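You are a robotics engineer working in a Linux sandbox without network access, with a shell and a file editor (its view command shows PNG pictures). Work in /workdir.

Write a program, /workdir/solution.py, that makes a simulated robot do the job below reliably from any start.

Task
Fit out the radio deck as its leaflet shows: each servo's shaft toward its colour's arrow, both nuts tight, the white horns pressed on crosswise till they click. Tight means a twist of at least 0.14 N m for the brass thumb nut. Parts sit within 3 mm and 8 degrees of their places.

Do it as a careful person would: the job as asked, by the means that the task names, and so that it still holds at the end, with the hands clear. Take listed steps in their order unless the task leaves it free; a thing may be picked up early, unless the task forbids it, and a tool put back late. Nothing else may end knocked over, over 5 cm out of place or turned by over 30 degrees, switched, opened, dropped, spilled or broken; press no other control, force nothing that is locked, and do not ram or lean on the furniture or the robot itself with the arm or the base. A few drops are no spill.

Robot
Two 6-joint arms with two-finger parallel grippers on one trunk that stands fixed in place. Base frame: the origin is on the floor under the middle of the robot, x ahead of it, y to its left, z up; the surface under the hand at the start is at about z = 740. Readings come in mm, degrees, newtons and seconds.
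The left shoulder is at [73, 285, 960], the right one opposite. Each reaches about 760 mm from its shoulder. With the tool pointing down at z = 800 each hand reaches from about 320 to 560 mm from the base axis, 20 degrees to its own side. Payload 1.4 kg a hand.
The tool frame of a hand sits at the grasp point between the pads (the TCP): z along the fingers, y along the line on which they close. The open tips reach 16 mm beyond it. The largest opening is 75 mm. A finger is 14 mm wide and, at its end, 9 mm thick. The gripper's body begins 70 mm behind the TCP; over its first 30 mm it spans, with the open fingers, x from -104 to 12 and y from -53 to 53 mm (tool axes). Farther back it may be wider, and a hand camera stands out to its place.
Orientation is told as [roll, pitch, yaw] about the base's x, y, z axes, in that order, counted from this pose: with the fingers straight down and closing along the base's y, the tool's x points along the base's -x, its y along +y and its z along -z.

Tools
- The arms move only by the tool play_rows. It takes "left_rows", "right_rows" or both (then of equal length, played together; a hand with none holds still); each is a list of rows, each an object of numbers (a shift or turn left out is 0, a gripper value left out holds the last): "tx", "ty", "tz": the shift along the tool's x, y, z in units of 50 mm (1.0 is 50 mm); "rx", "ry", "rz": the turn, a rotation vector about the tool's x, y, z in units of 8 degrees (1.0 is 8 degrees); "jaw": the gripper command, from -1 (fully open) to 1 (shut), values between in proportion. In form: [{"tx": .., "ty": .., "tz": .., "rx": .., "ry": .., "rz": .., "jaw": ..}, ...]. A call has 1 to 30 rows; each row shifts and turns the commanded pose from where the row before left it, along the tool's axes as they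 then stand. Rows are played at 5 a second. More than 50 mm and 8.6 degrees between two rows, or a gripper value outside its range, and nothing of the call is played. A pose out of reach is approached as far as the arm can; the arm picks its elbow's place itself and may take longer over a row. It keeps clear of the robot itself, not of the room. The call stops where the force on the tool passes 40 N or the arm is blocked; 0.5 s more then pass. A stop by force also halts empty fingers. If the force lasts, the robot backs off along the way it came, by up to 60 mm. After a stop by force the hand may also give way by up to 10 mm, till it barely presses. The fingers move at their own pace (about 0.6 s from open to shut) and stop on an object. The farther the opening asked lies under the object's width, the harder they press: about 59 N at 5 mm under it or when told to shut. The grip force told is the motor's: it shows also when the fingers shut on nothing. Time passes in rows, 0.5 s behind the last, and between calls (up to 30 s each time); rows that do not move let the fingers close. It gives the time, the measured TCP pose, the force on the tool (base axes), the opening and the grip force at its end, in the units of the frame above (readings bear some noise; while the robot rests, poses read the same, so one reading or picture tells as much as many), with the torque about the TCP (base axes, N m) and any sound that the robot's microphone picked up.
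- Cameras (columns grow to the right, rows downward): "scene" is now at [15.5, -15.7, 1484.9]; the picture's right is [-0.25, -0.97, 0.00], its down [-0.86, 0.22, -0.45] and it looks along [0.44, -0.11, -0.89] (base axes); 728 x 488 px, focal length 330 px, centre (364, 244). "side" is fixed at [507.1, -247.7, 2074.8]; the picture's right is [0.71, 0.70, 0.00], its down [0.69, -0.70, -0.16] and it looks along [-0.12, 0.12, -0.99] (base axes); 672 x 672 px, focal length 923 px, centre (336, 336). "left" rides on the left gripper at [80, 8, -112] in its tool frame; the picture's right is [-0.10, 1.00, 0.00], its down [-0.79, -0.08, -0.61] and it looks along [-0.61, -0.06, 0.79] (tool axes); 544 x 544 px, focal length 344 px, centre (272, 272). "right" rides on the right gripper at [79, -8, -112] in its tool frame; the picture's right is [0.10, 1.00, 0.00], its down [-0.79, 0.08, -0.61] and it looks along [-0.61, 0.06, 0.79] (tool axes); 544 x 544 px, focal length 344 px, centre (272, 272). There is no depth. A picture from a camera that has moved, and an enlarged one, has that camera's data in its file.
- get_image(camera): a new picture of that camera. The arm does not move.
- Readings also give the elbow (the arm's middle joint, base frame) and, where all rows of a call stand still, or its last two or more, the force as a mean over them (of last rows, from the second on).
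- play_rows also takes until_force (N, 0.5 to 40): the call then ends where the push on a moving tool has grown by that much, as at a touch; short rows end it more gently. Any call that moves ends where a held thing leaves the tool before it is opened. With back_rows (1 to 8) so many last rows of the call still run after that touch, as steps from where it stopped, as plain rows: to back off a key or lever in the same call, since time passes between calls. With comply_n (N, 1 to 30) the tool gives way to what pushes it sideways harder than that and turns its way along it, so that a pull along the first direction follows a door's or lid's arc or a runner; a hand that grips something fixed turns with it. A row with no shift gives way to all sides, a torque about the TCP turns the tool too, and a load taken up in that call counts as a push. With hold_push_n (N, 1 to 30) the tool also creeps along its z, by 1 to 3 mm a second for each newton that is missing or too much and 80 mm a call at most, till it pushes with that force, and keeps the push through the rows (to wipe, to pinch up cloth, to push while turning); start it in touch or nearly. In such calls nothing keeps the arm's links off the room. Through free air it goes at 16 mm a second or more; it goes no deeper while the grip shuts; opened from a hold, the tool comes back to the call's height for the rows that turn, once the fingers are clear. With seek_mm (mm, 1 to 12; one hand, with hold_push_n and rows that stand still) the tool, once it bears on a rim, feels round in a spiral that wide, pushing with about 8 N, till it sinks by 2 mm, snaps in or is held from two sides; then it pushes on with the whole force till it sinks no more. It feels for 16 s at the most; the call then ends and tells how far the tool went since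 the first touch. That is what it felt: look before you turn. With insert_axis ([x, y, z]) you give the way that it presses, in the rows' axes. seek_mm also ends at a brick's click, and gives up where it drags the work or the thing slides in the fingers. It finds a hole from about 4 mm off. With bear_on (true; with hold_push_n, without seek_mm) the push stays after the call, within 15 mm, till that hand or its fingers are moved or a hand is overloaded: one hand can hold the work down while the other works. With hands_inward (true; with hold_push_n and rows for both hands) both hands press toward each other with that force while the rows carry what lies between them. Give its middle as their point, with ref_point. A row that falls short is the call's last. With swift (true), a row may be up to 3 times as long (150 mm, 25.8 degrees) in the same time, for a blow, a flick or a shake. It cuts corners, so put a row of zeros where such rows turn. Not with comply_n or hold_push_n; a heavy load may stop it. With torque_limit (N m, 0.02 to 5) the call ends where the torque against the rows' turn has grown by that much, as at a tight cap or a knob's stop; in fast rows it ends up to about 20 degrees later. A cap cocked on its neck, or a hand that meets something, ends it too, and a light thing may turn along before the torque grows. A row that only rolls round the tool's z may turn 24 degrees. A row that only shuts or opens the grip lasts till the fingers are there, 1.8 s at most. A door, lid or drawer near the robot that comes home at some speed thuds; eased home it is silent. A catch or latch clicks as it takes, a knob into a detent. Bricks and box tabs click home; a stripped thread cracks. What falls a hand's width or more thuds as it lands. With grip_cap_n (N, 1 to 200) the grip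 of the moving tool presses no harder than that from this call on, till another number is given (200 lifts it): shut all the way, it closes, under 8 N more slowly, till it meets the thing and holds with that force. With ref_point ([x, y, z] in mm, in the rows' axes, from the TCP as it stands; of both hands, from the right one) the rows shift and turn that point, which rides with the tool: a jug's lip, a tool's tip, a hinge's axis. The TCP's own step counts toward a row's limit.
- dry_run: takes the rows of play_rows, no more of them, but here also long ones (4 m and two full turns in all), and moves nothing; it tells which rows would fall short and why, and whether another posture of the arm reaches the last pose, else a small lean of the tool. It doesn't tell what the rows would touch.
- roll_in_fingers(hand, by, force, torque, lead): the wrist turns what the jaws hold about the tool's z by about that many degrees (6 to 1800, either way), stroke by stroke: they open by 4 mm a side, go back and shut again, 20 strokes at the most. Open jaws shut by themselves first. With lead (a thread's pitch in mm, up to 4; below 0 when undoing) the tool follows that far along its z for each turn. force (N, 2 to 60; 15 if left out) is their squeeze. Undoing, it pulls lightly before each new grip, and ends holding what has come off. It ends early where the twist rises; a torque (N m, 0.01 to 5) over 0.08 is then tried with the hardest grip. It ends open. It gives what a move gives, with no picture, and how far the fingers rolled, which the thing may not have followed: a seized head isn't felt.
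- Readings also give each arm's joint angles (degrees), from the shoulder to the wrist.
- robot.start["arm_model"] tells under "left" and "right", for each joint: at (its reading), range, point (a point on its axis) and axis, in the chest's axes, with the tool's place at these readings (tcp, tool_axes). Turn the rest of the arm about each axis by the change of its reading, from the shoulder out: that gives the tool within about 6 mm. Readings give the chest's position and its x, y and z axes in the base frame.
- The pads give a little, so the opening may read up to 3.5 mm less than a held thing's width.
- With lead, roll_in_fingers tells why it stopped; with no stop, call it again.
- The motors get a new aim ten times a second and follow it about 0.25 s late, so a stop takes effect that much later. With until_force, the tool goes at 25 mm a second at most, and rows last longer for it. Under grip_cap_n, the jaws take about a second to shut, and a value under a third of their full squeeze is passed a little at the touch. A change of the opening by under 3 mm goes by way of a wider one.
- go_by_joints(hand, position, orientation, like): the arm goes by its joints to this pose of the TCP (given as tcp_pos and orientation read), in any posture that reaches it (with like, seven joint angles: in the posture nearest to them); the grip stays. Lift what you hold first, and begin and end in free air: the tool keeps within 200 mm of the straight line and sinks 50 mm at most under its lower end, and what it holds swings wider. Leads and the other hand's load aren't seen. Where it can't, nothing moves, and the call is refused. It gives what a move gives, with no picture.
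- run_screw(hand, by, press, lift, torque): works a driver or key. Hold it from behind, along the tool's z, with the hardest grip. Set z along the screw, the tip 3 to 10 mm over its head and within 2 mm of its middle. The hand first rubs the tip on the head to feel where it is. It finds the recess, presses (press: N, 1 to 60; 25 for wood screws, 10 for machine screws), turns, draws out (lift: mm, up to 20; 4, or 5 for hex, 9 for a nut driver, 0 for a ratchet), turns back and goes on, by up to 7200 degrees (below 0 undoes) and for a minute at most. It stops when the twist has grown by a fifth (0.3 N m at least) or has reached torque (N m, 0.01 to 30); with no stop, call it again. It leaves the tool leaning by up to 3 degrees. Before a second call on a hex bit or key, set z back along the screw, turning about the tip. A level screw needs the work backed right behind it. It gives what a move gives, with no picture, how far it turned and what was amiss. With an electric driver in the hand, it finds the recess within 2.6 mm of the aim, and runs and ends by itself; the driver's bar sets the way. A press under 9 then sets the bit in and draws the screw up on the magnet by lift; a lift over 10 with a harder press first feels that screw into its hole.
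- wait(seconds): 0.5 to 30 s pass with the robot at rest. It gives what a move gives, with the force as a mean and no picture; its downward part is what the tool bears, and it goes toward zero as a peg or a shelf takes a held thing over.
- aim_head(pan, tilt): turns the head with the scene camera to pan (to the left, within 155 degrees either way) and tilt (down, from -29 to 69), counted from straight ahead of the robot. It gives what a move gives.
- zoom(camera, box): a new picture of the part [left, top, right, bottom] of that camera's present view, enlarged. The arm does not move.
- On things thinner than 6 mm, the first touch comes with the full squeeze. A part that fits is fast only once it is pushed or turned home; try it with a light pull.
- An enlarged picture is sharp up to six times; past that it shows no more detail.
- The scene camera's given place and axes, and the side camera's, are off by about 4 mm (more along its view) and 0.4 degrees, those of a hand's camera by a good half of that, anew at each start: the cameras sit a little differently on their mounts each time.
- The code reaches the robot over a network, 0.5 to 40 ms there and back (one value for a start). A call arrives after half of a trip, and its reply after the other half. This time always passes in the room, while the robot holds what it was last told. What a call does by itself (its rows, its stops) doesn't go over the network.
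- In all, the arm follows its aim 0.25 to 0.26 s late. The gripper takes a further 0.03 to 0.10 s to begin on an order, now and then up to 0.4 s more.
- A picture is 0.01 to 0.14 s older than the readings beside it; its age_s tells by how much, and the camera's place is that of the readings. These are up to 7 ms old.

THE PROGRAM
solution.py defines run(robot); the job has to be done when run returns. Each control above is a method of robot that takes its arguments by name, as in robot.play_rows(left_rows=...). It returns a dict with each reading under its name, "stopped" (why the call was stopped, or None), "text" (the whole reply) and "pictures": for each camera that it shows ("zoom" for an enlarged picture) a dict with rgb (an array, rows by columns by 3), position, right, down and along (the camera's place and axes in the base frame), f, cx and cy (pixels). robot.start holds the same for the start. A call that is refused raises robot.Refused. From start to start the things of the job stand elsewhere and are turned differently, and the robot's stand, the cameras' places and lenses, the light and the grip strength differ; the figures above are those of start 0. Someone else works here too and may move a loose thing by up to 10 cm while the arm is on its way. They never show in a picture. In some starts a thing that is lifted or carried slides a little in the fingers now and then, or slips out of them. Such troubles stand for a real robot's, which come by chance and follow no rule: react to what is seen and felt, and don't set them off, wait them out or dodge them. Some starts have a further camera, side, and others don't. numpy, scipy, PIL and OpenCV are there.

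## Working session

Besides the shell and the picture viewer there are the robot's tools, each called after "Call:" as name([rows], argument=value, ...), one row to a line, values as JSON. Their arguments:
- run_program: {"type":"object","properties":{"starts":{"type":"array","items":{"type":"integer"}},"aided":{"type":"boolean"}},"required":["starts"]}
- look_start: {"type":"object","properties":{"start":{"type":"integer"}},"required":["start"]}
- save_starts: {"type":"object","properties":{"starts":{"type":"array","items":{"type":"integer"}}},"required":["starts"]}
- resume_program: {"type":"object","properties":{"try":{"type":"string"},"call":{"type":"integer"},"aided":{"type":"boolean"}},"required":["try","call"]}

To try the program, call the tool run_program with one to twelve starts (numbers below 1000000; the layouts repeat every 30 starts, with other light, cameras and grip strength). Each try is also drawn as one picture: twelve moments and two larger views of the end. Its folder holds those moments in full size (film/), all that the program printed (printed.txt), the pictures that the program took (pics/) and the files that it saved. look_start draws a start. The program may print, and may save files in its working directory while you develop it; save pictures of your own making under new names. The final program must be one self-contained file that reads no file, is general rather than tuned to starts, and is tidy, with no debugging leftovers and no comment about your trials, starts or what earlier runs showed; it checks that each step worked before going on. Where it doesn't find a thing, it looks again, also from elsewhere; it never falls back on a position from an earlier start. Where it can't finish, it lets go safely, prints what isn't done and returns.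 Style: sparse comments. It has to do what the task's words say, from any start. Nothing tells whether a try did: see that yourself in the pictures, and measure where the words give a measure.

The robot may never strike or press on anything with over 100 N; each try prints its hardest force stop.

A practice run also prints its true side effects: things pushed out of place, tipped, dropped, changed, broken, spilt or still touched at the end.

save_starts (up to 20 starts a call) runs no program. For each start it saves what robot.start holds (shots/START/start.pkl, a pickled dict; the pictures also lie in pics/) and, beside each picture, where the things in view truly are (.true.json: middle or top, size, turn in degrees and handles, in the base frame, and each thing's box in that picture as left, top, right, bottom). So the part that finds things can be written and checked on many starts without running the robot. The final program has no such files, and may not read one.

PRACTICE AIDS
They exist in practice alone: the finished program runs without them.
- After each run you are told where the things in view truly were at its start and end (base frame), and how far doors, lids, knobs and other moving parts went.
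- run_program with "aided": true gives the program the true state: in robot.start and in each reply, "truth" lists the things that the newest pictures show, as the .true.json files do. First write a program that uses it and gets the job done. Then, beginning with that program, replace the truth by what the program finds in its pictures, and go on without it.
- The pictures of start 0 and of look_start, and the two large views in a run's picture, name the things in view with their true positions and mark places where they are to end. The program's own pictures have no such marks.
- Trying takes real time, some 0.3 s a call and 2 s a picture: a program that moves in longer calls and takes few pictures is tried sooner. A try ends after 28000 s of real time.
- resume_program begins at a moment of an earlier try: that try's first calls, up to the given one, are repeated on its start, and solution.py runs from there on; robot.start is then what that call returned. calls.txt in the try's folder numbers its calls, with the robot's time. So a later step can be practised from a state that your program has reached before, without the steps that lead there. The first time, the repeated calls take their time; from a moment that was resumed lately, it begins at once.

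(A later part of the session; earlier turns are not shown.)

```bash
cd /workdir && cat src/a_geom.py src/b_models.py src/d_kin.py src/e_arm.py src/f_room.py
```

```text
"""Fits out the radio deck: servos, receiver and battery, strap, thumb nuts, horns."""
import contextlib
import itertools

import cv2
import numpy as np
from scipy.ndimage import maximum_filter1d
from scipy.optimize import least_squares
from scipy.spatial import ConvexHull
from scipy.spatial.transform import Rotation

TABLE = 740.0
X, Y, Z = np.eye(3)
DOWN = np.diag([-1.0, 1.0, -1.0])


# ---------------------------------------------------------------- poses

def frame(p=(0, 0, 0), R=np.eye(3)):
    T = np.eye(4)
    T[:3, :3], T[:3, 3] = R, p
    return T


def turn(axis, degrees):
    return cv2.Rodrigues(np.radians(degrees) * np.asarray(axis, float))[0]


def flat(x=0.0, y=0.0, z=0.0, yaw=0.0):
    return frame((x, y, z), turn((0, 0, 1), yaw))


def inv(T):
    return frame(-T[:3, :3].T @ T[:3, 3], T[:3, :3].T)


def apply(T, P):
    return np.asarray(P, float) @ T[:3, :3].T + T[:3, 3]


def step(v):
    """The pose for a shift (mm) and a rotation vector (degrees)."""
    return frame(v[:3], turn(v[3:], 1))


def offset(T):
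    return np.r_[T[:3, 3], Rotation.from_matrix(T[:3, :3]).as_rotvec(degrees=True)]


def shifted(T, d):
    return frame(T[:3, 3] + d, T[:3, :3])


def raised(T, dz):
    return shifted(T, (0, 0, dz))


def yaw_of(T):
    return np.degrees(np.arctan2(T[1, 0] - T[0, 1], T[0, 0] + T[1, 1]))


def tilt_of(T):
    return np.degrees(np.arccos(np.clip(T[2, 2], -1, 1)))


def norm(v):
    return np.linalg.norm(v, axis=-1)


# ---------------------------------------------------------------- shapes

class Solid:
    """A convex piece. One without a colour only hides others; a mark is flat and hides nothing."""

    def __init__(self, points, colour=None, mark=False):
        self.points = np.asarray(points, float)
        self.colour, self.mark = colour, mark
        hull = ConvexHull(self.points)
        eq = hull.equations
        self.planes = eq[np.unique(eq.round(4), axis=0, return_index=True)[1]]
        edges = []
        for i, corners in enumerate(hull.simplices):
            for k, j in enumerate(hull.neighbors[i]):
                if j > i and eq[i, :3] @ eq[j, :3] < 0.9999:
                    a, b = self.points[np.delete(corners, k)]
                    edges.append([a, b, eq[i, :3], eq[j, :3]])
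        self.edges = np.array(edges)
        self.middle = self.points.mean(0)

    def span(self, origin, rays, margin=0.0):
        """Where the rays enter and leave it, in multiples of their length."""
        n, d = self.planes[:, :3], self.planes[:, 3] - margin
        slope = rays @ n.T
        slope[np.abs(slope) < 1e-9] = 1e-9
        t = -(n @ origin + d) / slope
        return np.where(slope < 0, t, -np.inf).max(1), np.where(slope > 0, t, np.inf).min(1)

    def gap(self, P):
        return (P @ self.planes[:, :3].T + self.planes[:, 3]).max(-1)


def rect(w, h, x=0.0, y=0.0):
    return np.array([[-w, -h], [w, -h], [w, h], [-w, h]]) / 2 + (x, y)


def disc(r, x=0.0, y=0.0, n=20):
    a = np.arange(n) * 2 * np.pi / n
    return np.c_[x + r * np.cos(a), y + r * np.sin(a)]


def loft(*layers, colour=None, mark=False):
    return Solid(np.vstack([np.c_[outline, np.full(len(outline), z)] for outline, z in layers]), colour, mark)


def prism(outline, z0, z1, colour=None):
    return loft((outline, z0), (outline, z1), colour=colour)


def block(w, h, z0, z1, x=0.0, y=0.0, colour=None):
    return prism(rect(w, h, x, y), z0, z1, colour)


def mark(outline, z, colour):
    return loft((outline, z), (outline, z + 0.04), colour=colour, mark=True)


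def mirrored(quarter):
    return np.vstack([np.multiply(quarter, s) for s in ((1, 1), (1, -1), (-1, 1), (-1, -1))])


SLOTS = {"green": (12.0, 1), "yellow": (-30.0, -1), "red": (-72.0, 1)}
BED_X, BED_Y, STUD_Y = 68.0, 19.0, 48.0
DECK_TOP, STUD_TOP = 44.0, 82.0


def deck_shape():
    top = DECK_TOP
    shape = [block(224, 130, 0, 8), block(210, 119.9, top - 4.1, top, colour="wood"),
             mark(rect(40, 17.9, BED_X, -BED_Y), top + 0.2, "blue"), mark(rect(40, 17.9, BED_X, BED_Y), top + 0.2, "grey")]
    for colour, (x, side) in SLOTS.items():
        shape.append(mark(rect(20.85, 40.8, x), top, "black"))
        shape.append(mark([(x - 8.9, 30.1 * side), (x + 8.9, 30.1 * side), (x, 45.9 * side)], top + 0.2, colour))
    for side in (-1, 1):
        shape.append(prism(disc(2.5, BED_X, side * STUD_Y, 8), top, STUD_TOP))
        for end in (-1, 1):
            x, y = BED_X + 26.1 * end, side * BED_Y
            shape.append(block(2.8, 31, top, top + 5.7, x, y, "black"))
            shape += [block(12.5, 2.8, top, top + 5.7, x - 7.6 * end, y + dy, "black") for dy in (-14.1, 14.1)]
    return shape


def servo_shape(colour):
    shape = [loft((rect(20, 40), 5.7), (rect(20, 40), 35.2), (rect(18, 38), 36.2), colour=colour),
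             block(20, 40, 0, 5.7, colour="black"),
             prism(disc(8.25, 0, 10), 36.2, 39.1, "black"),
             loft((disc(2.9, 0, 10, 12), 39.1), (disc(2.9, 0, 10, 12), 43.5), (disc(1.3, 0, 10, 12), 46)),
             mark(rect(17.1, 17.1, 0, -9.3), 36.3, "white"),
             mark(rect(10.2, 5.5, 0, -12.9), 36.4, "black")]
    for end in (-1, 1):
        shape.append(block(18, 7, 24.5, 27, 0, 23.5 * end, colour))
        shape += [mark(disc(2.5, x, 23.9 * end, 10), 27.3, "black") for x in (-5, 5)]
    return shape


def box_shape(colour):
    return [loft((rect(48, 24), 0.8), (rect(48, 24), 22.8), (rect(45.6, 21.6), 24), colour=colour),
            mark(rect(40.1, 18.05), 24.1, "white")]


def strap_shape():
    return [prism(mirrored([(8, 55), (5, 58)]), 0, 6, "black"), block(15.4, 28, 6, 14, colour="black"),
            *[mark(disc(3.25, 0, y, 12), 6, "grey") for y in (-STUD_Y, STUD_Y)]]


def horn_shape():
    return [prism(mirrored([(0.6, 6.1), (16.4, 3.2), (17.6, 2.6), (18, 1.3)]), 5.9, 9.5, "white"),
            prism(disc(5.7), 0, 5.9, "white"), mark(disc(1.85, n=10), 9.5, "black"),
            *[mark(disc(0.8, x * end, 0, 6), 9.5, "black") for x in (8.4, 12.04, 15.68) for end in (-1, 1)]]


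def nut_shape():
    return [loft(*[(disc(r, n=24), z) for r, z in ((10, 0), (10.8, 0.8), (10.8, 9.3), (10.3, 10.1))], colour="yellow"),
            mark(disc(5.02, n=14), 10.1, "grey")]


def finger_shape(side):
    """In the tool's frame, with the pad at y = 0."""
    def piece(*layers, colour=None):
        return Solid([(x, y * side, z) for z, x0, x1, y0, y1 in layers for x in (x0, x1) for y in (y0, y1)], colour)
    return [piece((16, -6.2, 4.9, 0.55, 2.5), (15, -6.9, 5.6, 0.15, 2.9), (-60, -71.4, 5, 2.5, 16.8), colour="black"),
            piece((-9, -25, 6, 3, 7), (-52, -60, 6, 4, 26))]


DECK = deck_shape()
HOLDER = [block(4, 4, 12, 17), block(36, 170, 0, 12, colour="wood")]
FINGERS = {side: finger_shape(side) for side in (-1, 1)}
PALM = [block(108, 130, -200, -53, -46)]


# ---------------------------------------------------------------- arm geometry

BASE = {"right": np.array([60.0, -300.0, 960.0]), "left": np.array([60.0, 300.0, 960.0])}
SHOULDER, UPPER, FORE, CRANK, WRIST = 20.0, 264.0, 252.3, 13.76, 73.9
TOOL = np.array([43.8, 0.0, 166.5])
LOWEST = np.array([-148, -88, CRANK + 12, -88, -88, -118])
HIGHEST = np.array([148, 118, 175, 88, 88, 118])


def links(hand, q):
    """Elbow, wrist and tool for joint angles counted as on the right arm, the fifth from its middle."""
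    a, b = np.radians([q[1], q[1] + q[2] - CRANK])
    plane = turn((0, 0, 1), q[0])
    elbow = BASE[hand] + plane @ [SHOULDER + UPPER * np.sin(a), 0, UPPER * np.cos(a)]
    W = plane @ turn((0, 1, 0), q[1] + q[2] + q[3] - 180)
    wrist = elbow + plane @ [FORE * np.sin(b), 0, FORE * np.cos(b)] - WRIST * W[:, 2]
    R = W @ turn((1, 0, 0), -q[4]) @ turn((0, 0, 1), -q[5]) @ DOWN
    return elbow, frame(wrist, W), frame(wrist + R @ TOOL, R)


def forward(hand, q):
    return links(hand, q)[2]


def leeway(q):
    """Degrees to the nearest joint stop or to the stretched elbow; below zero out of reach."""
    return min((q - LOWEST).min(), (HIGHEST - q).min())


def joints(hand, T):
    """Joint angles for one pose or a stack of poses."""
    R = T[..., :3, :3]
    w = T[..., :3, 3] - R @ TOOL - BASE[hand]
    q1 = np.arctan2(w[..., 1], w[..., 0])
    out = np.stack([np.cos(q1), np.sin(q1), 0 * q1], -1)
    side = np.stack([-np.sin(q1), np.cos(q1), 0 * q1], -1)
    z = R[..., 2]
    pitch = np.arctan2(-(z * out).sum(-1), -z[..., 2])
    q5 = -np.arcsin(np.clip((z * side).sum(-1), -1, 1))
    q6 = np.arctan2((R[..., 0] * side).sum(-1), (R[..., 1] * side).sum(-1))
    r = (w * out).sum(-1) - SHOULDER + WRIST * np.sin(pitch)
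    h = w[..., 2] + WRIST * np.cos(pitch)
    bend = np.arccos(np.clip((r * r + h * h - UPPER ** 2 - FORE ** 2) / (2 * UPPER * FORE), -1, 1))
    q2 = np.arctan2(r, h) - np.arctan2(FORE * np.sin(bend), UPPER + FORE * np.cos(bend))
    q3 = bend + np.radians(CRANK)
    return np.degrees(np.stack([q1, q2, q3, np.pi + pitch - q2 - q3, q5, q6], -1))


# ---------------------------------------------------------------- one arm

class Trouble(Exception):
    """A step did not work."""


def bend(q, errors):
    """How far the links lie from their motors' readings: fixed offsets and the sag under their weight."""
    a, b, c = np.radians([q[1], q[1] + q[2] - CRANK, q[1] + q[2] + q[3]])
    levers = np.cumsum([140 * np.sin(c), FORE * np.sin(b), UPPER * np.sin(a)]) / (100, 250, 400)
    return errors[:6] + np.r_[0, errors[6:10] * np.r_[levers[::-1], np.sin(np.radians(q[4]))], 0]


def between(A, B, mm=35.0, degrees=7.0):
    """Evenly spaced poses from A to B, without A."""
    shift, spin = B[:3, 3] - A[:3, 3], offset(inv(A) @ B)[3:]
    n = int(max(1, np.ceil(norm(shift) / mm), np.ceil(norm(spin) / degrees)))
    return [frame(A[:3, 3] + shift * k / n, A[:3, :3] @ turn(spin, k / n)) for k in range(1, n + 1)]


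class Arm:
    """Poses are true ones, as far as they are known; only read and aim are in the motors' terms."""

    def __init__(self, robot, hand):
        self.robot, self.hand = robot, hand
        self.errors = np.zeros(10)
        self.sightings = []
        self.part = self.held = self.grasp = None
        self.parked = self.mounted = self.clicked = False
        self.adrift = True
        self.take(robot.start)
        self.aim = self.read
        self.camera = View(robot.start["pictures"][hand])
        self.mount = inv(self.read) @ self.camera.told

    def take(self, reply):
        get = lambda name: reply[f"{self.hand}_{name}"]
        R = Rotation.from_euler("xyz", get("orientation"), degrees=True).as_matrix()
        self.read = frame(get("tcp_pos"), R @ DOWN)
        self.q = joints(self.hand, self.read)
        self.angles, self.width = get("joint angles"), get("grip_width")
        self.push, self.twist = get("ft_force")[2], get("wrist_torque")[2]
        lines = reply.get("text", "").split("\n")
        self.stopped = reply.get("stopped") or any("out of reach" in line for line in lines)
        self.clicked |= any(line.startswith("heard") and ("snap" in line or "click" in line) for line in lines)

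    @property
    def pose(self):
        return forward(self.hand, self.q + bend(self.q, self.errors))

    @property
    def lead(self):
        """How far the aim lies under the tool: up to 5 mm in free air, then some 0.5 N for each mm."""
        return self.read[2, 3] - self.aim[2, 3]

    def command(self, T):
        true = q = joints(self.hand, T)
        for _ in range(2):
            q = true - bend(q, self.errors)
        return forward(self.hand, np.clip(q, LOWEST + (1, 1, -4, 1, 1, 1), HIGHEST - 1))

    def play(self, aims, opening=None, **options):
        """Plays motor poses; gives whether all of them ran."""
        aims = [T for A, B in zip([self.aim] + aims, aims) for T in between(A, B, 48, 8.4)]
        for first in range(0, len(aims), 30):
            rows = []
            for T in aims[first:first + 30]:
                v = offset(inv(self.aim) @ T) / (50, 50, 50, 8, 8, 8)
                rows.append(dict(zip(("tx", "ty", "tz", "rx", "ry", "rz"), v.tolist())))
                if opening is not None:
                    rows[-1]["jaw"] = float(np.clip(1 - opening / 37.5, -1, 1))
                self.aim = T
            self.take(self.robot.play_rows(**{f"{self.hand}_rows": rows}, **options))
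            if self.stopped:
                self.aim, self.adrift = self.read, True
                return False
        return True

    def sync(self):
        """After a stop the robot's own aim is not known exactly; this sets it anew."""
        if self.adrift:
            turned = Rotation.from_matrix(self.aim[:3, :3] @ DOWN).as_euler("xyz", degrees=True)
            with contextlib.suppress(self.robot.Refused):
                self.take(self.robot.go_by_joints(hand=self.hand, position=self.aim[:3, 3].tolist(),
                                                  orientation=turned.tolist(), like=list(self.angles)))
                self.adrift = False

    def follow(self, path, opening=None):
        """Goes through free air and comes to rest."""
        if not self.play([self.command(T) for T in path], opening):
            raise Trouble(f"the {self.hand} arm was stopped on its way")
        for _ in range(4):
            before = self.read
            self.play([self.aim])
            if norm(offset(inv(before) @ self.read)) < 1:
                break
        self.sync()

    def move(self, T, opening=None, mm=35.0, **options):
        return self.play(between(self.aim, self.command(T), mm), opening, **options)

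    def nudge(self, T, mm=10.0, **options):
        """Moves the aim by as much as the tool lies from T."""
        goal = self.command(T)
        aim = frame(self.aim[:3, 3] + goal[:3, 3] - self.read[:3, 3], self.aim[:3, :3] @ self.read[:3, :3].T @ goal[:3, :3])
        return self.play(between(self.aim, aim, mm), **options)

    def grip(self, opening, **options):
        self.play([self.aim], opening, **options)

    def settle(self, T, tolerance=0.5, tries=6, axes=np.eye(3)):
        """Works the tool to T against the joints' friction."""
        goal = self.command(T)
        for _ in range(tries):
            miss = goal[:3, 3] - self.read[:3, 3]
            spin = offset(inv(self.read) @ goal)[3:]
            if norm(axes @ miss) < tolerance and norm(spin) < tolerance:
                return True
            self.play([frame(self.aim[:3, 3] + 0.6 * miss, self.aim[:3, :3] @ turn(spin, 0.6))])
        return False

    def creep(self, T, down=1.5, lead=4.5):
        """A small step down that keeps the tool in line with T; lead bounds how hard it pushes."""
        goal, here = self.command(raised(T, self.pose[2, 3] - down - T[2, 3])), self.read[:3, 3]
        p = self.aim[:3, 3] + np.r_[0.5 * (goal[:2, 3] - here[:2]), -down]
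        R = self.aim[:3, :3] @ turn(offset(inv(self.read) @ goal)[3:], 0.5)
        R = self.read[:3, :3] @ turn(np.clip(offset(frame(R=self.read[:3, :3].T @ R))[3:], -1.5, 1.5), 1)
        self.play([frame(np.clip(p, here - (5, 5, lead), here + 5), R)])

    def lower(self, T, lead=10.0):
        """Creeps down to T, or till the tool rests on something; gives the height that is left."""
        for _ in range(25):
            height = self.pose[2, 3] - T[2, 3]
            if height < 0.7:
                break
            if self.lead > lead - 0.3:
                self.relax()
                break
            self.creep(T, np.clip(height + max(0, 2 - self.lead), 1.2, 3), lead)
        return self.pose[2, 3] - T[2, 3]

    def check_hold(self):
        if self.width < self.grasp.width - 6:
            raise Trouble(f"the {self.part.kind.name} has slipped out of the fingers")

    def relax(self):
        self.play([raised(self.read, -1)])

    def screens(self):
        tool = inv(self.mount)
        return [(FINGERS[side], tool @ flat(0, side * self.width / 2)) for side in (-1, 1)] + [(PALM, tool)]

    def look(self, points=None, least=150):
        """A picture from the hand, enlarged around the given points."""
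        camera = self.pose @ self.mount
        if points is None:
            picture = self.robot.get_image(camera=self.hand)["pictures"][self.hand]
        else:
            whole = self.camera
            uv = np.clip(whole.pixels(apply(inv(camera), points)), 0, whole.size)
            half = np.clip(np.ptp(uv, axis=0).max() + 30, least, whole.size.min()) / 2
            middle = np.clip((uv.min(0) + uv.max(0)) / 2, half, whole.size - half)
            box = np.r_[np.ceil(middle - half), np.floor(middle + half)]
            picture = self.robot.zoom(camera=self.hand, box=box.tolist())["pictures"]["zoom"]
        return View(picture, camera, self.screens())

    def find_mount(self):
        """Places the camera on the hand by where it sees the open fingertips."""
        shape = [Solid(solid.points + (0, side * 37.5, 0), solid.colour)
                 for side in (-1, 1) for solid in FINGERS[side]] + PALM
        view = self.look(apply(self.pose, [(0, -46, 16), (0, 46, 16), (-30, 0, -15)]))
        view.screens = []
        T, found, _ = fit_edges(view, shape, inv(self.mount), (2, 2, 2.5, 0.15, 0.15, 0.15), 5)
        if found > 0.75:
            self.mount = inv(T)
        return found > 0.75


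def calibrate(arm, deck, deck_too):
    """Fits the arm's errors, and if asked the deck's place, to its sightings of the deck and of the horn holder.

    Of the holder only this is known: it stands on the table, square to the robot."""
    spread = np.array([1, 1.5, 1.5, 1.5, 2.5, 2.5, 0.7, 0.7, 1, 0.7])
    noise = {True: np.diag([0.7, 0.7, 0.5, 0.15, 0.15, 0.15]) ** 2, False: np.diag([300, 300, 1, 0.5, 1, 0.15]) ** 2}
    weights = [np.linalg.cholesky(np.linalg.inv(np.linalg.inv(H + 1e-4 * np.eye(6)) + noise[holder is None])).T
               for _, _, H, holder in arm.sightings]

    def place(x):
        return flat(x[0], x[1], TABLE, x[2]) if deck_too else deck

    def misfit(x):
        return np.concatenate([x[3:] / spread] + [
            W @ offset(inv(forward(arm.hand, q + bend(q, x[3:])) @ arm.mount @ T) @ (place(x) if holder is None else holder))
            for (q, T, _, holder), W in zip(arm.sightings, weights)])

    x = np.r_[deck[:2, 3], yaw_of(deck), arm.errors]
    for loss in ("linear", "soft_l1"):
        x = least_squares(misfit, x, loss=loss, f_scale=2.0, max_nfev=10).x
    arm.errors = x[3:]
    return place(x)


# ---------------------------------------------------------------- keeping clear

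def wire(solid, spacing=5.0):
    return np.vstack([np.linspace(a, b, int(norm(b - a) / spacing) + 2) for a, b, _, _ in solid.edges])


FINGER = Solid([(x, y, z) for z, back, thick in ((16, -7, 4), (-54, -74, 27), (-87, -97, 27))
                for x in (back, 6.5) for y in (0, thick)])
HAND = [block(107, 84, -92, -54, -45.5), block(30, 30, -128, -96, 82)]
FINGER_WIRE, HAND_WIRE = wire(FINGER, 6), np.vstack([wire(solid, 25) for solid in HAND])
WRIST_WIRE = np.array([(x, y, z) for x in (30, 92) for y, z in disc(34, n=10)])


def arm_points(hand, q):
    """Points and radii that cover the arm behind its fingers."""
    elbow, wrist, tool = links(hand, q)
    balls = np.vstack([apply(tool, [(-TOOL[0], 0, z) for z in (-110, -140, -170)]),
                       np.linspace(apply(wrist, (0, 0, WRIST)), elbow, 6)])
    points = np.vstack([apply(tool, HAND_WIRE), apply(wrist, WRIST_WIRE)])
    return np.vstack([balls, points]), np.r_[[31] * 3, [40] * 6, np.zeros(len(points))]


class Obstacles:
    def __init__(self, walls, things):
        """Both are lists of (solid, pose); only things are small enough to poke into the hand."""
        planes = [np.c_[n := solid.planes[:, :3] @ T[:3, :3].T, solid.planes[:, 3] - n @ T[:3, 3]]
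                  for solid, T in walls + things]
        self.planes = np.vstack(planes)
        self.firsts = np.cumsum([0] + [len(p) for p in planes[:-1]])
        self.points = np.vstack([apply(T, wire(solid)) for solid, T in things] + [np.zeros((1, 3))])

    def gap(self, P):
        return np.maximum.reduceat(P @ self.planes[:, :3].T + self.planes[:, 3], self.firsts, axis=1).min(1)

    def near(self, T):
        return apply(inv(T), self.points[norm(self.points - T[:3, 3]) < 170])

    def finger_gap(self, T, opening):
        finger, near = FINGER_WIRE + (0, opening / 2, 0), self.near(T)
        near[:, 1] = np.abs(near[:, 1]) - opening / 2
        return np.r_[self.gap(apply(T, np.vstack([finger, finger * (1, -1, 1)]))), FINGER.gap(near)].min()

    def arm_gap(self, hand, T):
        (P, radii), near = arm_points(hand, joints(hand, T)), self.near(T)
        return np.concatenate([self.gap(P) - radii, *(solid.gap(near) for solid in HAND)]).min()


STAND = [(block(334, 894, 768, 857), frame()),
         *[(prism(disc(64, *base[:2], 12), 850, 1010), frame()) for base in BASE.values()]]
BODY = Obstacles(STAND, [])

# The workplace, counted from the horn holder's foot.
SURFACE = block(4000, 4000, -100, 0)
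WALLS = [block(4000, 500, -100, 2000, y=-345 - 250),
         Solid([(x, y, z) for x, z in ((40, 0), (230, 270), (600, 270), (600, 0)) for y in (-900, 900)]),
         block(500, 4000, -100, 2000, x=230 + 250)]
FITTINGS = [block(36, 170, 0, 12), *[block(4, 4, 12, 17.5, y=y) for y in (-60, 0, 60)],
            block(100, 100, 0, 12, -190, 340), block(64, 64, 0, 100, -190, 340), block(24, 190, 95, 112, -190, 350),
            block(38, 38, 100, 154, -190, 340), block(50, 210, 0, 40, -25, 330)]
WORK_AREA = np.array([[-345, -350], [33, 280]])

DECK_BULK = [block(224, 130, 0, 9), block(210, 120, 9, DECK_TOP),
             *[block(5, 5, DECK_TOP, STUD_TOP, BED_X, y) for y in (-STUD_Y, STUD_Y)],
             *[block(55, 31, DECK_TOP, DECK_TOP + 6, BED_X, y) for y in (-BED_Y, BED_Y)]]
```

```bash
cd /workdir && cat src/g_parts.py src/h_bench.py
```

```text
# ---------------------------------------------------------------- parts and how to hold them

LEANS = range(-35, 50, 5)


class Grasp:
    """The hand's poses in the part's frame: entry before the fingers shut, tool once the part lies flat between them.

    The fingers reach down to tip and bear at the height pinch. Only a plain grasp is exact enough to fit a part with."""

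    def __init__(self, base, width, tip, pinch, cost=0.0, lean=0, roll=0, along=0, skew=0):
        sin = lambda degrees: np.sin(np.radians(abs(degrees)))
        self.width, self.span, self.lean = width, width * (1 + 2.2 * sin(skew) + sin(roll) / 4), lean
        self.plain, self.grazing = not (roll or along or skew), tip < 1
        self.cost = cost + min((lean / 12) ** 2, abs(lean) / 6) + abs(roll) / 3 + abs(along) / 6 + abs(skew) / 15
        R = turn(Y, -lean) @ DOWN
        tips = np.outer(np.arange(-15, 15, 0.25), X) + (0, 0, tip + 6.5 * sin(lean))
        x, _, z = ((pinch * Z - tips) @ R).T
        on_pad = np.minimum.reduce([-z, 5.5 - x, 0.72 * (x + 6.5 - z), 4 + 0 * z])
        tips = tips[np.argmax(on_pad - 0.05 * abs(x))] + along * X
        self.tool = base @ frame(tips - 16 * R[:, 2], R)
        lift = max(0, (width / 2 + 6) * sin(roll) - (tip - 2)) * (roll != 0)
        self.entry = base @ flat(yaw=skew) @ frame(tips + lift * Z, turn(X, roll) @ R) @ flat(z=-16)
        self.sound = tip + lift + width / 2 * sin(roll) < pinch


def grasps(yaws, width, tip, pinch, cost=0.0, alongs=(0,), deep=None, skews=()):
    """All ways to take an upright part by one pair of sides; slanted ones take it lower down, at deep."""
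    found = [Grasp(flat(yaw=yaw), width, deep if roll and deep else tip, pinch, cost, lean, roll, along)
             for yaw in yaws for lean in LEANS for roll in (0, -8, 8, -16, 16, -25, 25, -35, 35)
             for along in alongs if not roll or lean % 10 == 0]
    found += [Grasp(flat(yaw=yaw), width, tip, pinch, cost, lean, skew=skew)
              for yaw in yaws for lean in LEANS for skew in skews]
    return [grasp for grasp in found if grasp.sound]


class Kind:
    """patch: the colour by which it is first noticed, that patch's size, and how far it may lie from the middle.

    rests: turns (axis, degrees) that lay it on another side. pinches: (axis, height, width) to take it by from there."""

    def __init__(self, name, shape, bulk, ways, period, patch, rests, pinches, count=1):
        self.name, self.shape, self.bulk, self.period = name, shape, bulk, period
        self.patch, self.pinches, self.count = patch, pinches, count
        self.rests = [np.eye(3)] + [turn(*rest) for rest in rests]
        self.grasps = sorted(ways, key=lambda grasp: grasp.cost)
        self.corners = np.vstack([solid.points for solid in bulk])
        self.wire = np.vstack([wire(solid, 3) for solid in bulk])
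        self.radius = norm(self.corners[:, :2]).max()

    def foot(self, T):
        return apply(T, self.corners)[:, 2].min()

    def height(self, T):
        return np.ptp(apply(T, self.corners)[:, 2])

    def laid(self, R, P):
        """Its pose when turned by R and resting over the point P."""
        T = frame(P - R @ self.shape[0].middle, R)
        return raised(T, P[2] - self.foot(T))

    def levelled(self, T):
        """Takes out a slight tilt from the nearest way to rest."""
        up = max((T[:3, :3] @ R[2] for R in self.rests), key=lambda up: up[2])
        return frame(T[:3, 3], turn(np.cross(up, Z), np.degrees(1)) @ T[:3, :3]) if up[2] > 0.994 else T

    def lying_grasps(self, pose):
        ways, itself = [], Obstacles([], [(solid, pose) for solid in self.bulk])
        for axis, z, width in self.pinches:
            y, middle = pose[:3, :3] @ axis, apply(pose, (0, 0, z))
            y[2] *= abs(y[2]) > 0.25
            if abs(y[2]) < 0.6:
                x, height = np.cross(y, Z), middle[2] - self.foot(pose)
                R = np.array([x, y, np.cross(x, y)])
                base = inv(pose) @ frame(middle, R.T / norm(R)) @ flat(z=-height)
                ways += [Grasp(base @ flat(yaw=yaw), width, max(0, height - depth), height, cost, lean)
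                         for yaw in (0, 180) for lean in LEANS for cost, depth in ((0, 7), (3, 3))[:1 + (height > 7)]]
        return sorted((grasp for grasp in ways if itself.finger_gap(pose @ grasp.entry, grasp.width + 6) > 0),
                      key=lambda grasp: grasp.cost)


LENGTHWAYS, CROSSWAYS = (0, 180), (90, -90)
SERVO_GRASPS = grasps(CROSSWAYS, 20, 27, 33, alongs=(0, -10, 10), deep=20) + grasps(LENGTHWAYS, 40, 28.5, 33, 1.5)
SERVOS = {colour: Kind(colour + " servo", servo_shape(colour),
                       [block(20, 40, 0, 36.5), block(18, 54, 24, 27.5), block(12, 12, 36, 46, y=10)],
                       SERVO_GRASPS, 360, (colour, 40, 22),
                       [(Y, 90), (Y, -90), (X, 74), (X, -74)], [(X, 20, 20), (Y, 25.8, 54)]) for colour in SLOTS}
BOX_GRASPS = grasps(LENGTHWAYS, 24, 11, 20, alongs=(0, -14, 14)) + grasps(CROSSWAYS, 48, 11, 20, 0.5)
RECEIVER, BATTERY = (Kind(name, box_shape(colour), [block(48, 24, 0, 24)], BOX_GRASPS, 180, patch,
                          [(X, 90), (Y, 90), (X, 180)], [(X, 12, 48), (Y, 12, 24), (Z, 12, 24)])
                     for name, colour, patch in (("receiver", "grey", ("white", 28, 16)), ("battery", "blue", ("blue", 44, 24))))
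STRAP = Kind("strap", strap_shape(), [block(16, 116, 0, 6), block(16, 28, 6, 14)],
             grasps(CROSSWAYS, 16, 2.5, 10, alongs=(0, -9, 9)) + grasps(LENGTHWAYS, 28, 7.5, 12, 2), 180, ("black", 45, 50),
             [(Y, 90), (Y, 180)], [(X, 7, 16), (Y, 14, 28), (Z, 7, 14)])
NUT = Kind("nut", nut_shape(), [prism(disc(11, n=8), 0, 10)], grasps(range(0, 360, 15), 21.4, 2, 7), 15, ("yellow", 22, 10),
           [(X, 90)], [(X, 5, 21.4), (Y, 5, 21.4)], 2)
HORN = Kind("horn", horn_shape(), [prism(mirrored([(1, 6.1), (18, 3.2)]), 0, 9.5)],
            grasps(CROSSWAYS, 36, 2, 7.7) + grasps(LENGTHWAYS, 12.2, 2, 7, 2.5, skews=(-54, -36, -18, 18, 36, 54)),
            180, ("white", 18, 12), [(X, 90), (X, 180)], [(X, 7.7, 36), (Y, 6, 12.2)], 3)
KINDS = [*SERVOS.values(), BATTERY, RECEIVER, STRAP, NUT, HORN]


class Part:
    def __init__(self, kind, pose):
        self.kind, self.pose, self.fitted = kind, pose, False
        self.tried = []

    @property
    def upright(self):
        return tilt_of(self.pose) < 7

    @property
    def middle(self):
        return apply(self.pose, self.kind.shape[0].middle)

    @property
    def grasps(self):
        return self.kind.grasps if self.upright else self.kind.lying_grasps(self.pose)


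class Place:
    """pose: in the deck's frame. A part meets the rim that high above it, and is surely in that deep under the rim."""

    def __init__(self, name, kind, pose, rim, deep):
        self.name, self.kind, self.pose, self.rim, self.deep = name, kind, pose, rim, deep
        self.part, self.done, self.height = None, False, rim - 3


def places():
    """In the leaflet's order."""
    return [*(Place(f"{colour} servo", SERVOS[colour], flat(x, 0, DECK_TOP - 25.3, 90 - 90 * side), 25.3, 3.5)
              for colour, (x, side) in SLOTS.items()),
            Place("receiver", RECEIVER, flat(BED_X, BED_Y, DECK_TOP), 6, 3.5),
            Place("battery", BATTERY, flat(BED_X, -BED_Y, DECK_TOP), 6, 3.5),
            Place("strap", STRAP, flat(BED_X, 0, DECK_TOP + 24), 14, 3.5),
            *(Place(f"nut by the {name}", NUT, flat(BED_X, side * STUD_Y, DECK_TOP + 30), 8, 1.5)
              for name, side in (("receiver", 1), ("battery", -1))),
            *(Place(f"horn on the {colour} servo", HORN, flat(x, 10 * side, DECK_TOP + 13.8), 7, 2.5)
              for colour, (x, side) in SLOTS.items())]


# ---------------------------------------------------------------- planning and moving about

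CRUISE = TABLE + 150
HANDICAP = {"right": 0, "left": 3}
PARKED = {"right": np.array([5.0, -35, 75, 75, 0, 0]), "left": np.array([25.0, -35, 75, 75, 0, 0])}
RELEASES = [(abs(roll) / 6 + abs(lean) / 12, turn(X, roll) @ turn(Y, -lean) @ DOWN)
            for lean in range(-45, 60, 5) for roll in (0, -20, 20, -48, 48) if not roll or abs(lean) in (0, 20)]


def joint_path(hand, A, B):
    a, b = joints(hand, A), joints(hand, B)
    n = int(np.ceil(max(np.abs(b - a).max() / 7, 1)))
    while True:
        path = [forward(hand, q) for q in np.linspace(a, b, n + 1)]
        steps = np.array([offset(inv(P) @ Q) for P, Q in zip(path, path[1:])])
        if norm(steps[:, :3]).max() < 30 and norm(steps[:, 3:]).max() < 7.5:
            return path[1:]
        n += 1 + n // 5


def paced(path, mm, degrees):
    """The same path, without its first pose, in even steps no longer than these."""
    fine = [path[0]] + [T for A, B in zip(path, path[1:] or path) for T in between(A, B, mm / 4, degrees / 4)]
    steps = np.array([offset(inv(A) @ B) for A, B in zip(fine, fine[1:])])
    gone = np.cumsum(np.maximum(norm(steps[:, :3]) / mm, norm(steps[:, 3:]) / degrees))
    return [fine[k + 1] for k in np.searchsorted(gone, np.arange(1, gone[-1]))] + [path[-1]]


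def above(T, z):
    return raised(T, max(0.0, z - T[2, 3]))


class Bench:
    """What is known of the workplace, and safe ways through it."""

    def __init__(self, robot):
        self.robot = robot
        self.arms = [Arm(robot, "right"), Arm(robot, "left")]
        self.room = self.deck = self.hint = None
        self.parts, self.deck_lost = [], False

    def loose(self):
        return [part for part in self.parts if not part.fitted and all(part is not arm.part for arm in self.arms)]

    def things(self, *without):
        things = [] if self.deck is None else [*((solid, self.room) for solid in FITTINGS),
                                               *((solid, self.deck) for solid in DECK_BULK)]
        carried = [arm.part for arm in self.arms]
        return things + [(solid, part.pose) for part in self.parts if part not in (*without, *carried)
                         for solid in part.kind.bulk]

    def obstacles(self, *without):
        walls = [] if self.deck is None else [(solid, self.room) for solid in WALLS]
        return Obstacles(STAND + [(SURFACE, flat(z=TABLE))] + walls, self.things(*without))

    @staticmethod
    def gaps(arm, T, opening, obstacles):
        """The room around the fingers and around the rest; the robot shuns its own body by the motors' readings."""
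        checks = [(obstacles, T)] + ([(BODY, arm.command(T))] if T[0, 3] < 310 else [])
        fingers = min(things.finger_gap(P, opening) for things, P in checks)
        return fingers, min(things.arm_gap(arm.hand, P) for things, P in checks) if fingers > -3 else fingers

    def strain(self, arm, T, opening, obstacles, slack=0.0):
        """How awkward it is to bring the hand down to T."""
        room = leeway(joints(arm.hand, T)) + slack
        if room < 2 or leeway(joints(arm.hand, above(T, CRUISE))) + slack < 0:
            return np.inf
        fingers, rest = np.add(self.gaps(arm, raised(T, 2), opening, obstacles), (slack / 3, slack))
        if fingers < 1.2 or rest < 4:
            return np.inf
        return max(0, 10 - room) / 3 + max(0, 3.5 - fingers) * 2 + max(0, 15 - rest) ** 2 / 10

    def route(self, arm, T, opening):
        """Up, across and down. A load stays low, so that it has not far to fall."""
        start, obstacles, hand = arm.pose, self.obstacles(), arm.hand
        level, load = CRUISE, np.zeros((1, 3))
        if arm.part is not None:
            load = apply(arm.held, arm.part.kind.wire)
            hang = max(P[2, 3] - apply(P, load)[:, 2].min() for P in (start, T))
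            level = TABLE + hang + 12 + max([10] + [part.kind.height(part.pose) for part in self.loose()])

        def gap(P):
            return min(14, *self.gaps(arm, P, opening, obstacles), obstacles.gap(apply(P, load)).min())

        def clear_height(P):
            best = gap(P), P[2, 3]
            for Q in (raised(P, lift) for lift in range(12, 130, 12)):
                if best[0] < 14 and leeway(joints(hand, Q)) > -3 and (room := gap(Q)) > min(best[0] + 2, 13.9):
                    best = room, Q[2, 3]
            return best[1]

        inward = np.array([380.0, 0.35 * BASE[hand][1], 0.0])
        best = -np.inf, None
        for pulls in (*itertools.product((0, 0.25), repeat=2), *itertools.product((0.1, 0.6), repeat=2)):
            A, B = above(start, level), above(T, level)
            A2, B2 = (shifted(P, (inward - P[:3, 3]) * (pull, pull, 0)) for P, pull in zip((A, B), pulls))
            if min(leeway(joints(hand, P)) for P in (A2, B2)) < -3:
                continue
            path = [above(P, level) for P in [A] + between(A, A2, 25) + joint_path(hand, A2, B2) + between(B2, B, 25)]
            path = [above(P, z) for P, z in zip(path, maximum_filter1d([clear_height(P) for P in path], 3))]
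            path = [forward(hand, np.clip(joints(hand, P), LOWEST, HIGHEST)) for P in path]
            gaps = [gap(P) for P in path]
            worth = min(gaps) - min(12, gaps[0], gaps[-1]) - 1e-3 * len(path)
            if worth > best[0]:
                best = worth, path
            if worth > -1:
                break
        if best[1] is None:
            raise Trouble("no way for the arm")
        path = paced([start, *best[1], T], *((35, 7) if arm.part is None else (16, 5)))
        return path[:-2] + paced([start, *path][-3:], 12, 4)

    def travel(self, arm, T, opening=None):
        for other in self.arms:
            if other is not arm:
                self.park(other)
        arm.parked = False
        arm.sync()
        arm.follow(self.route(arm, T, max(arm.width, opening or 0)), opening)

    def park(self, arm):
        if not arm.parked:
            arm.follow(self.route(arm, forward(arm.hand, PARKED[arm.hand]), arm.width))
            arm.parked = True

    def riders(self, part):
        """The smaller parts that lie on this one."""
        return [other for other in self.loose() if other.kind.radius < part.kind.radius
                and other.middle[2] > part.middle[2] - 3 and norm(other.middle - part.middle) < part.kind.radius + 25
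                and min(solid.gap(apply(inv(part.pose), np.r_[other.middle[:2], part.middle[2]])) for solid in part.kind.bulk) < 5]

    def ways_to_take(self, arm, part, grasps, limit):
        obstacles = self.obstacles(part, *self.riders(part))
        for grasp in grasps:
            if grasp.cost + HANDICAP[arm.hand] > limit():
                return
            T = part.pose @ grasp.entry
            cost, opening = min((self.strain(arm, T, grasp.span + play, obstacles) + extra, grasp.span + play)
                                for play, extra in ((14, 0), (7, 1)))
            if cost < np.inf:
                cost += sum(3 / (1 + norm(offset(inv(grasp.entry) @ other.entry)) / 15) for other in part.tried)
                yield cost + grasp.cost + HANDICAP[arm.hand], grasp, opening

    def plan_direct(self, part, goals):
        """The cheapest (cost, arm, grasp, opening, goal) that takes the part straight to a goal."""
        best, obstacles, known = [np.inf], self.obstacles(part), {}
        grasps = [grasp for grasp in part.kind.grasps if grasp.plain and part.upright]
        for arm in self.arms:
            for cost, grasp, opening in self.ways_to_take(arm, part, grasps, lambda: best[0]):
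                for goal in goals:
                    T = goal @ grasp.tool
                    key = arm.hand, *T[:3].round(1).ravel(), grasp.width
                    if key not in known:
                        twist = abs(joints(arm.hand, T)[5]) / 120
                        known[key] = self.strain(arm, T, grasp.width + 5, obstacles) + twist
                    if cost + known[key] < best[0]:
                        best = [cost + known[key], arm, grasp, opening, goal]
        return best

    def plan_take(self, part):
        best, grasps = [np.inf], part.grasps
        for arm in self.arms:
            for cost, grasp, opening in self.ways_to_take(arm, part, grasps, lambda: best[0]):
                if cost < best[0]:
                    best = [cost, arm, grasp, opening]
        return best

    def free_spots(self, part):
        """Places on the table with room around them, the roomy and handy ones first."""
        (x0, y0), (x1, y1) = WORK_AREA + np.outer((1, -1), (1, 1)) * (part.kind.radius + 20)
        grid = apply(self.room, [(x, y, 0) for x in np.arange(x0, x1, 15) for y in np.arange(y0, y1, 15)])
        points = self.obstacles(part).points
        room = np.array([norm(points[:, :2] - p[:2]).min() for p in grid]) - part.kind.radius
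        on_deck = DECK_BULK[0].gap(apply(inv(self.deck), grid + (0, 0, 3))) < 0
        worth = np.minimum(room, 45) - norm(grid[:, :2] - (420, -150)) / 15
        return [grid[i] for i in np.argsort(-worth) if room[i] > 10 and not on_deck[i]]

    def plan_rest(self, arm, part, grasp, goals):
        """The cheapest (cost, pose) to stand the part so that it can be taken again, straight to a goal if given."""
        obstacles, best = self.obstacles(part), [np.inf, None]
        onward = [(other, g) for other in self.arms for g in part.kind.grasps if g.plain and g.lean % 10 == 0]
        onward = [(cost, other, g) for other, g in onward if (cost := g.cost + HANDICAP[other.hand] + min(
            (self.strain(other, goal @ g.tool, g.width + 5, obstacles) for goal in goals[::1 + len(goals) // 9]),
            default=0)) < np.inf]
        onward = sorted(onward, key=lambda way: way[0])[:6]
        for rank, spot in enumerate(self.free_spots(part)):
            if not onward or rank / 10 + onward[0][0] > best[0]:
                break
            for yaw in range(0, 360, 30):
                P = flat(*spot, yaw)
                cost = rank / 10 + self.strain(arm, P @ grasp.tool, grasp.width + 10, obstacles)
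                if cost + onward[0][0] < best[0]:
                    cost += min(extra + self.strain(other, P @ g.tool, g.width + 14, obstacles)
                                + max(0, 25 - leeway(joints(other.hand, P @ g.tool))) / 20 for extra, other, g in onward)
                    if cost < best[0]:
                        best = [cost, P]
        return best

    def plan_laying(self, arm, part, grasp, R, spots):
        """The cheapest (cost, pose) to lay the part down with the hand slanted by R."""
        obstacles, best = self.obstacles(part), (np.inf, None)
        for (rank, spot), rise, yaw in itertools.product(enumerate(spots), (0, 4, 8, 14), range(0, 360, 30)):
            if (cost := rank / 10 + rise / 3) < best[0]:
                P = part.kind.laid(turn(Z, yaw) @ R @ grasp.tool[:3, :3].T, spot + (0, 0, rise))
                cost += self.strain(arm, P @ grasp.tool, grasp.width + 10, obstacles)
                best = min(best, (cost, P), key=lambda plan: plan[0])
        return best

    def plan_righting(self, part):
        """The cheapest (cost, way to take, pose) to turn a lying part onto its foot, or else a side nearer to it."""
        grasps, spots, best = part.grasps, self.free_spots(part)[:60:3], (np.inf, None, None)
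        options = [(cost + extra + left / 3, (arm, grasp, opening), R) for arm in self.arms
                   for cost, grasp, opening in self.ways_to_take(arm, part, grasps, lambda: np.inf) for extra, R in RELEASES
                   if (left := tilt_of(R @ grasp.tool[:3, :3].T)) < (108 if tilt_of(part.pose) > 135 else 28)]
        for cost, way, R in sorted(options, key=lambda option: option[0])[:40]:
            if cost + 1 < best[0]:
                more, pose = self.plan_laying(way[0], part, way[1], R, spots)
                best = min(best, (cost + more, way, pose), key=lambda plan: plan[0])
        return best

    def plan_relay(self, part, goals):
        """The cheapest (cost, way to take, pose) to bring a part to where it is handy."""
        if not part.upright:
            return self.plan_righting(part)
        cost, *way = self.plan_take(part)
        if cost == np.inf:
            return np.inf, None, None
        more, pose = self.plan_rest(way[0], part, way[1], goals)
        return cost + more, way, pose
```

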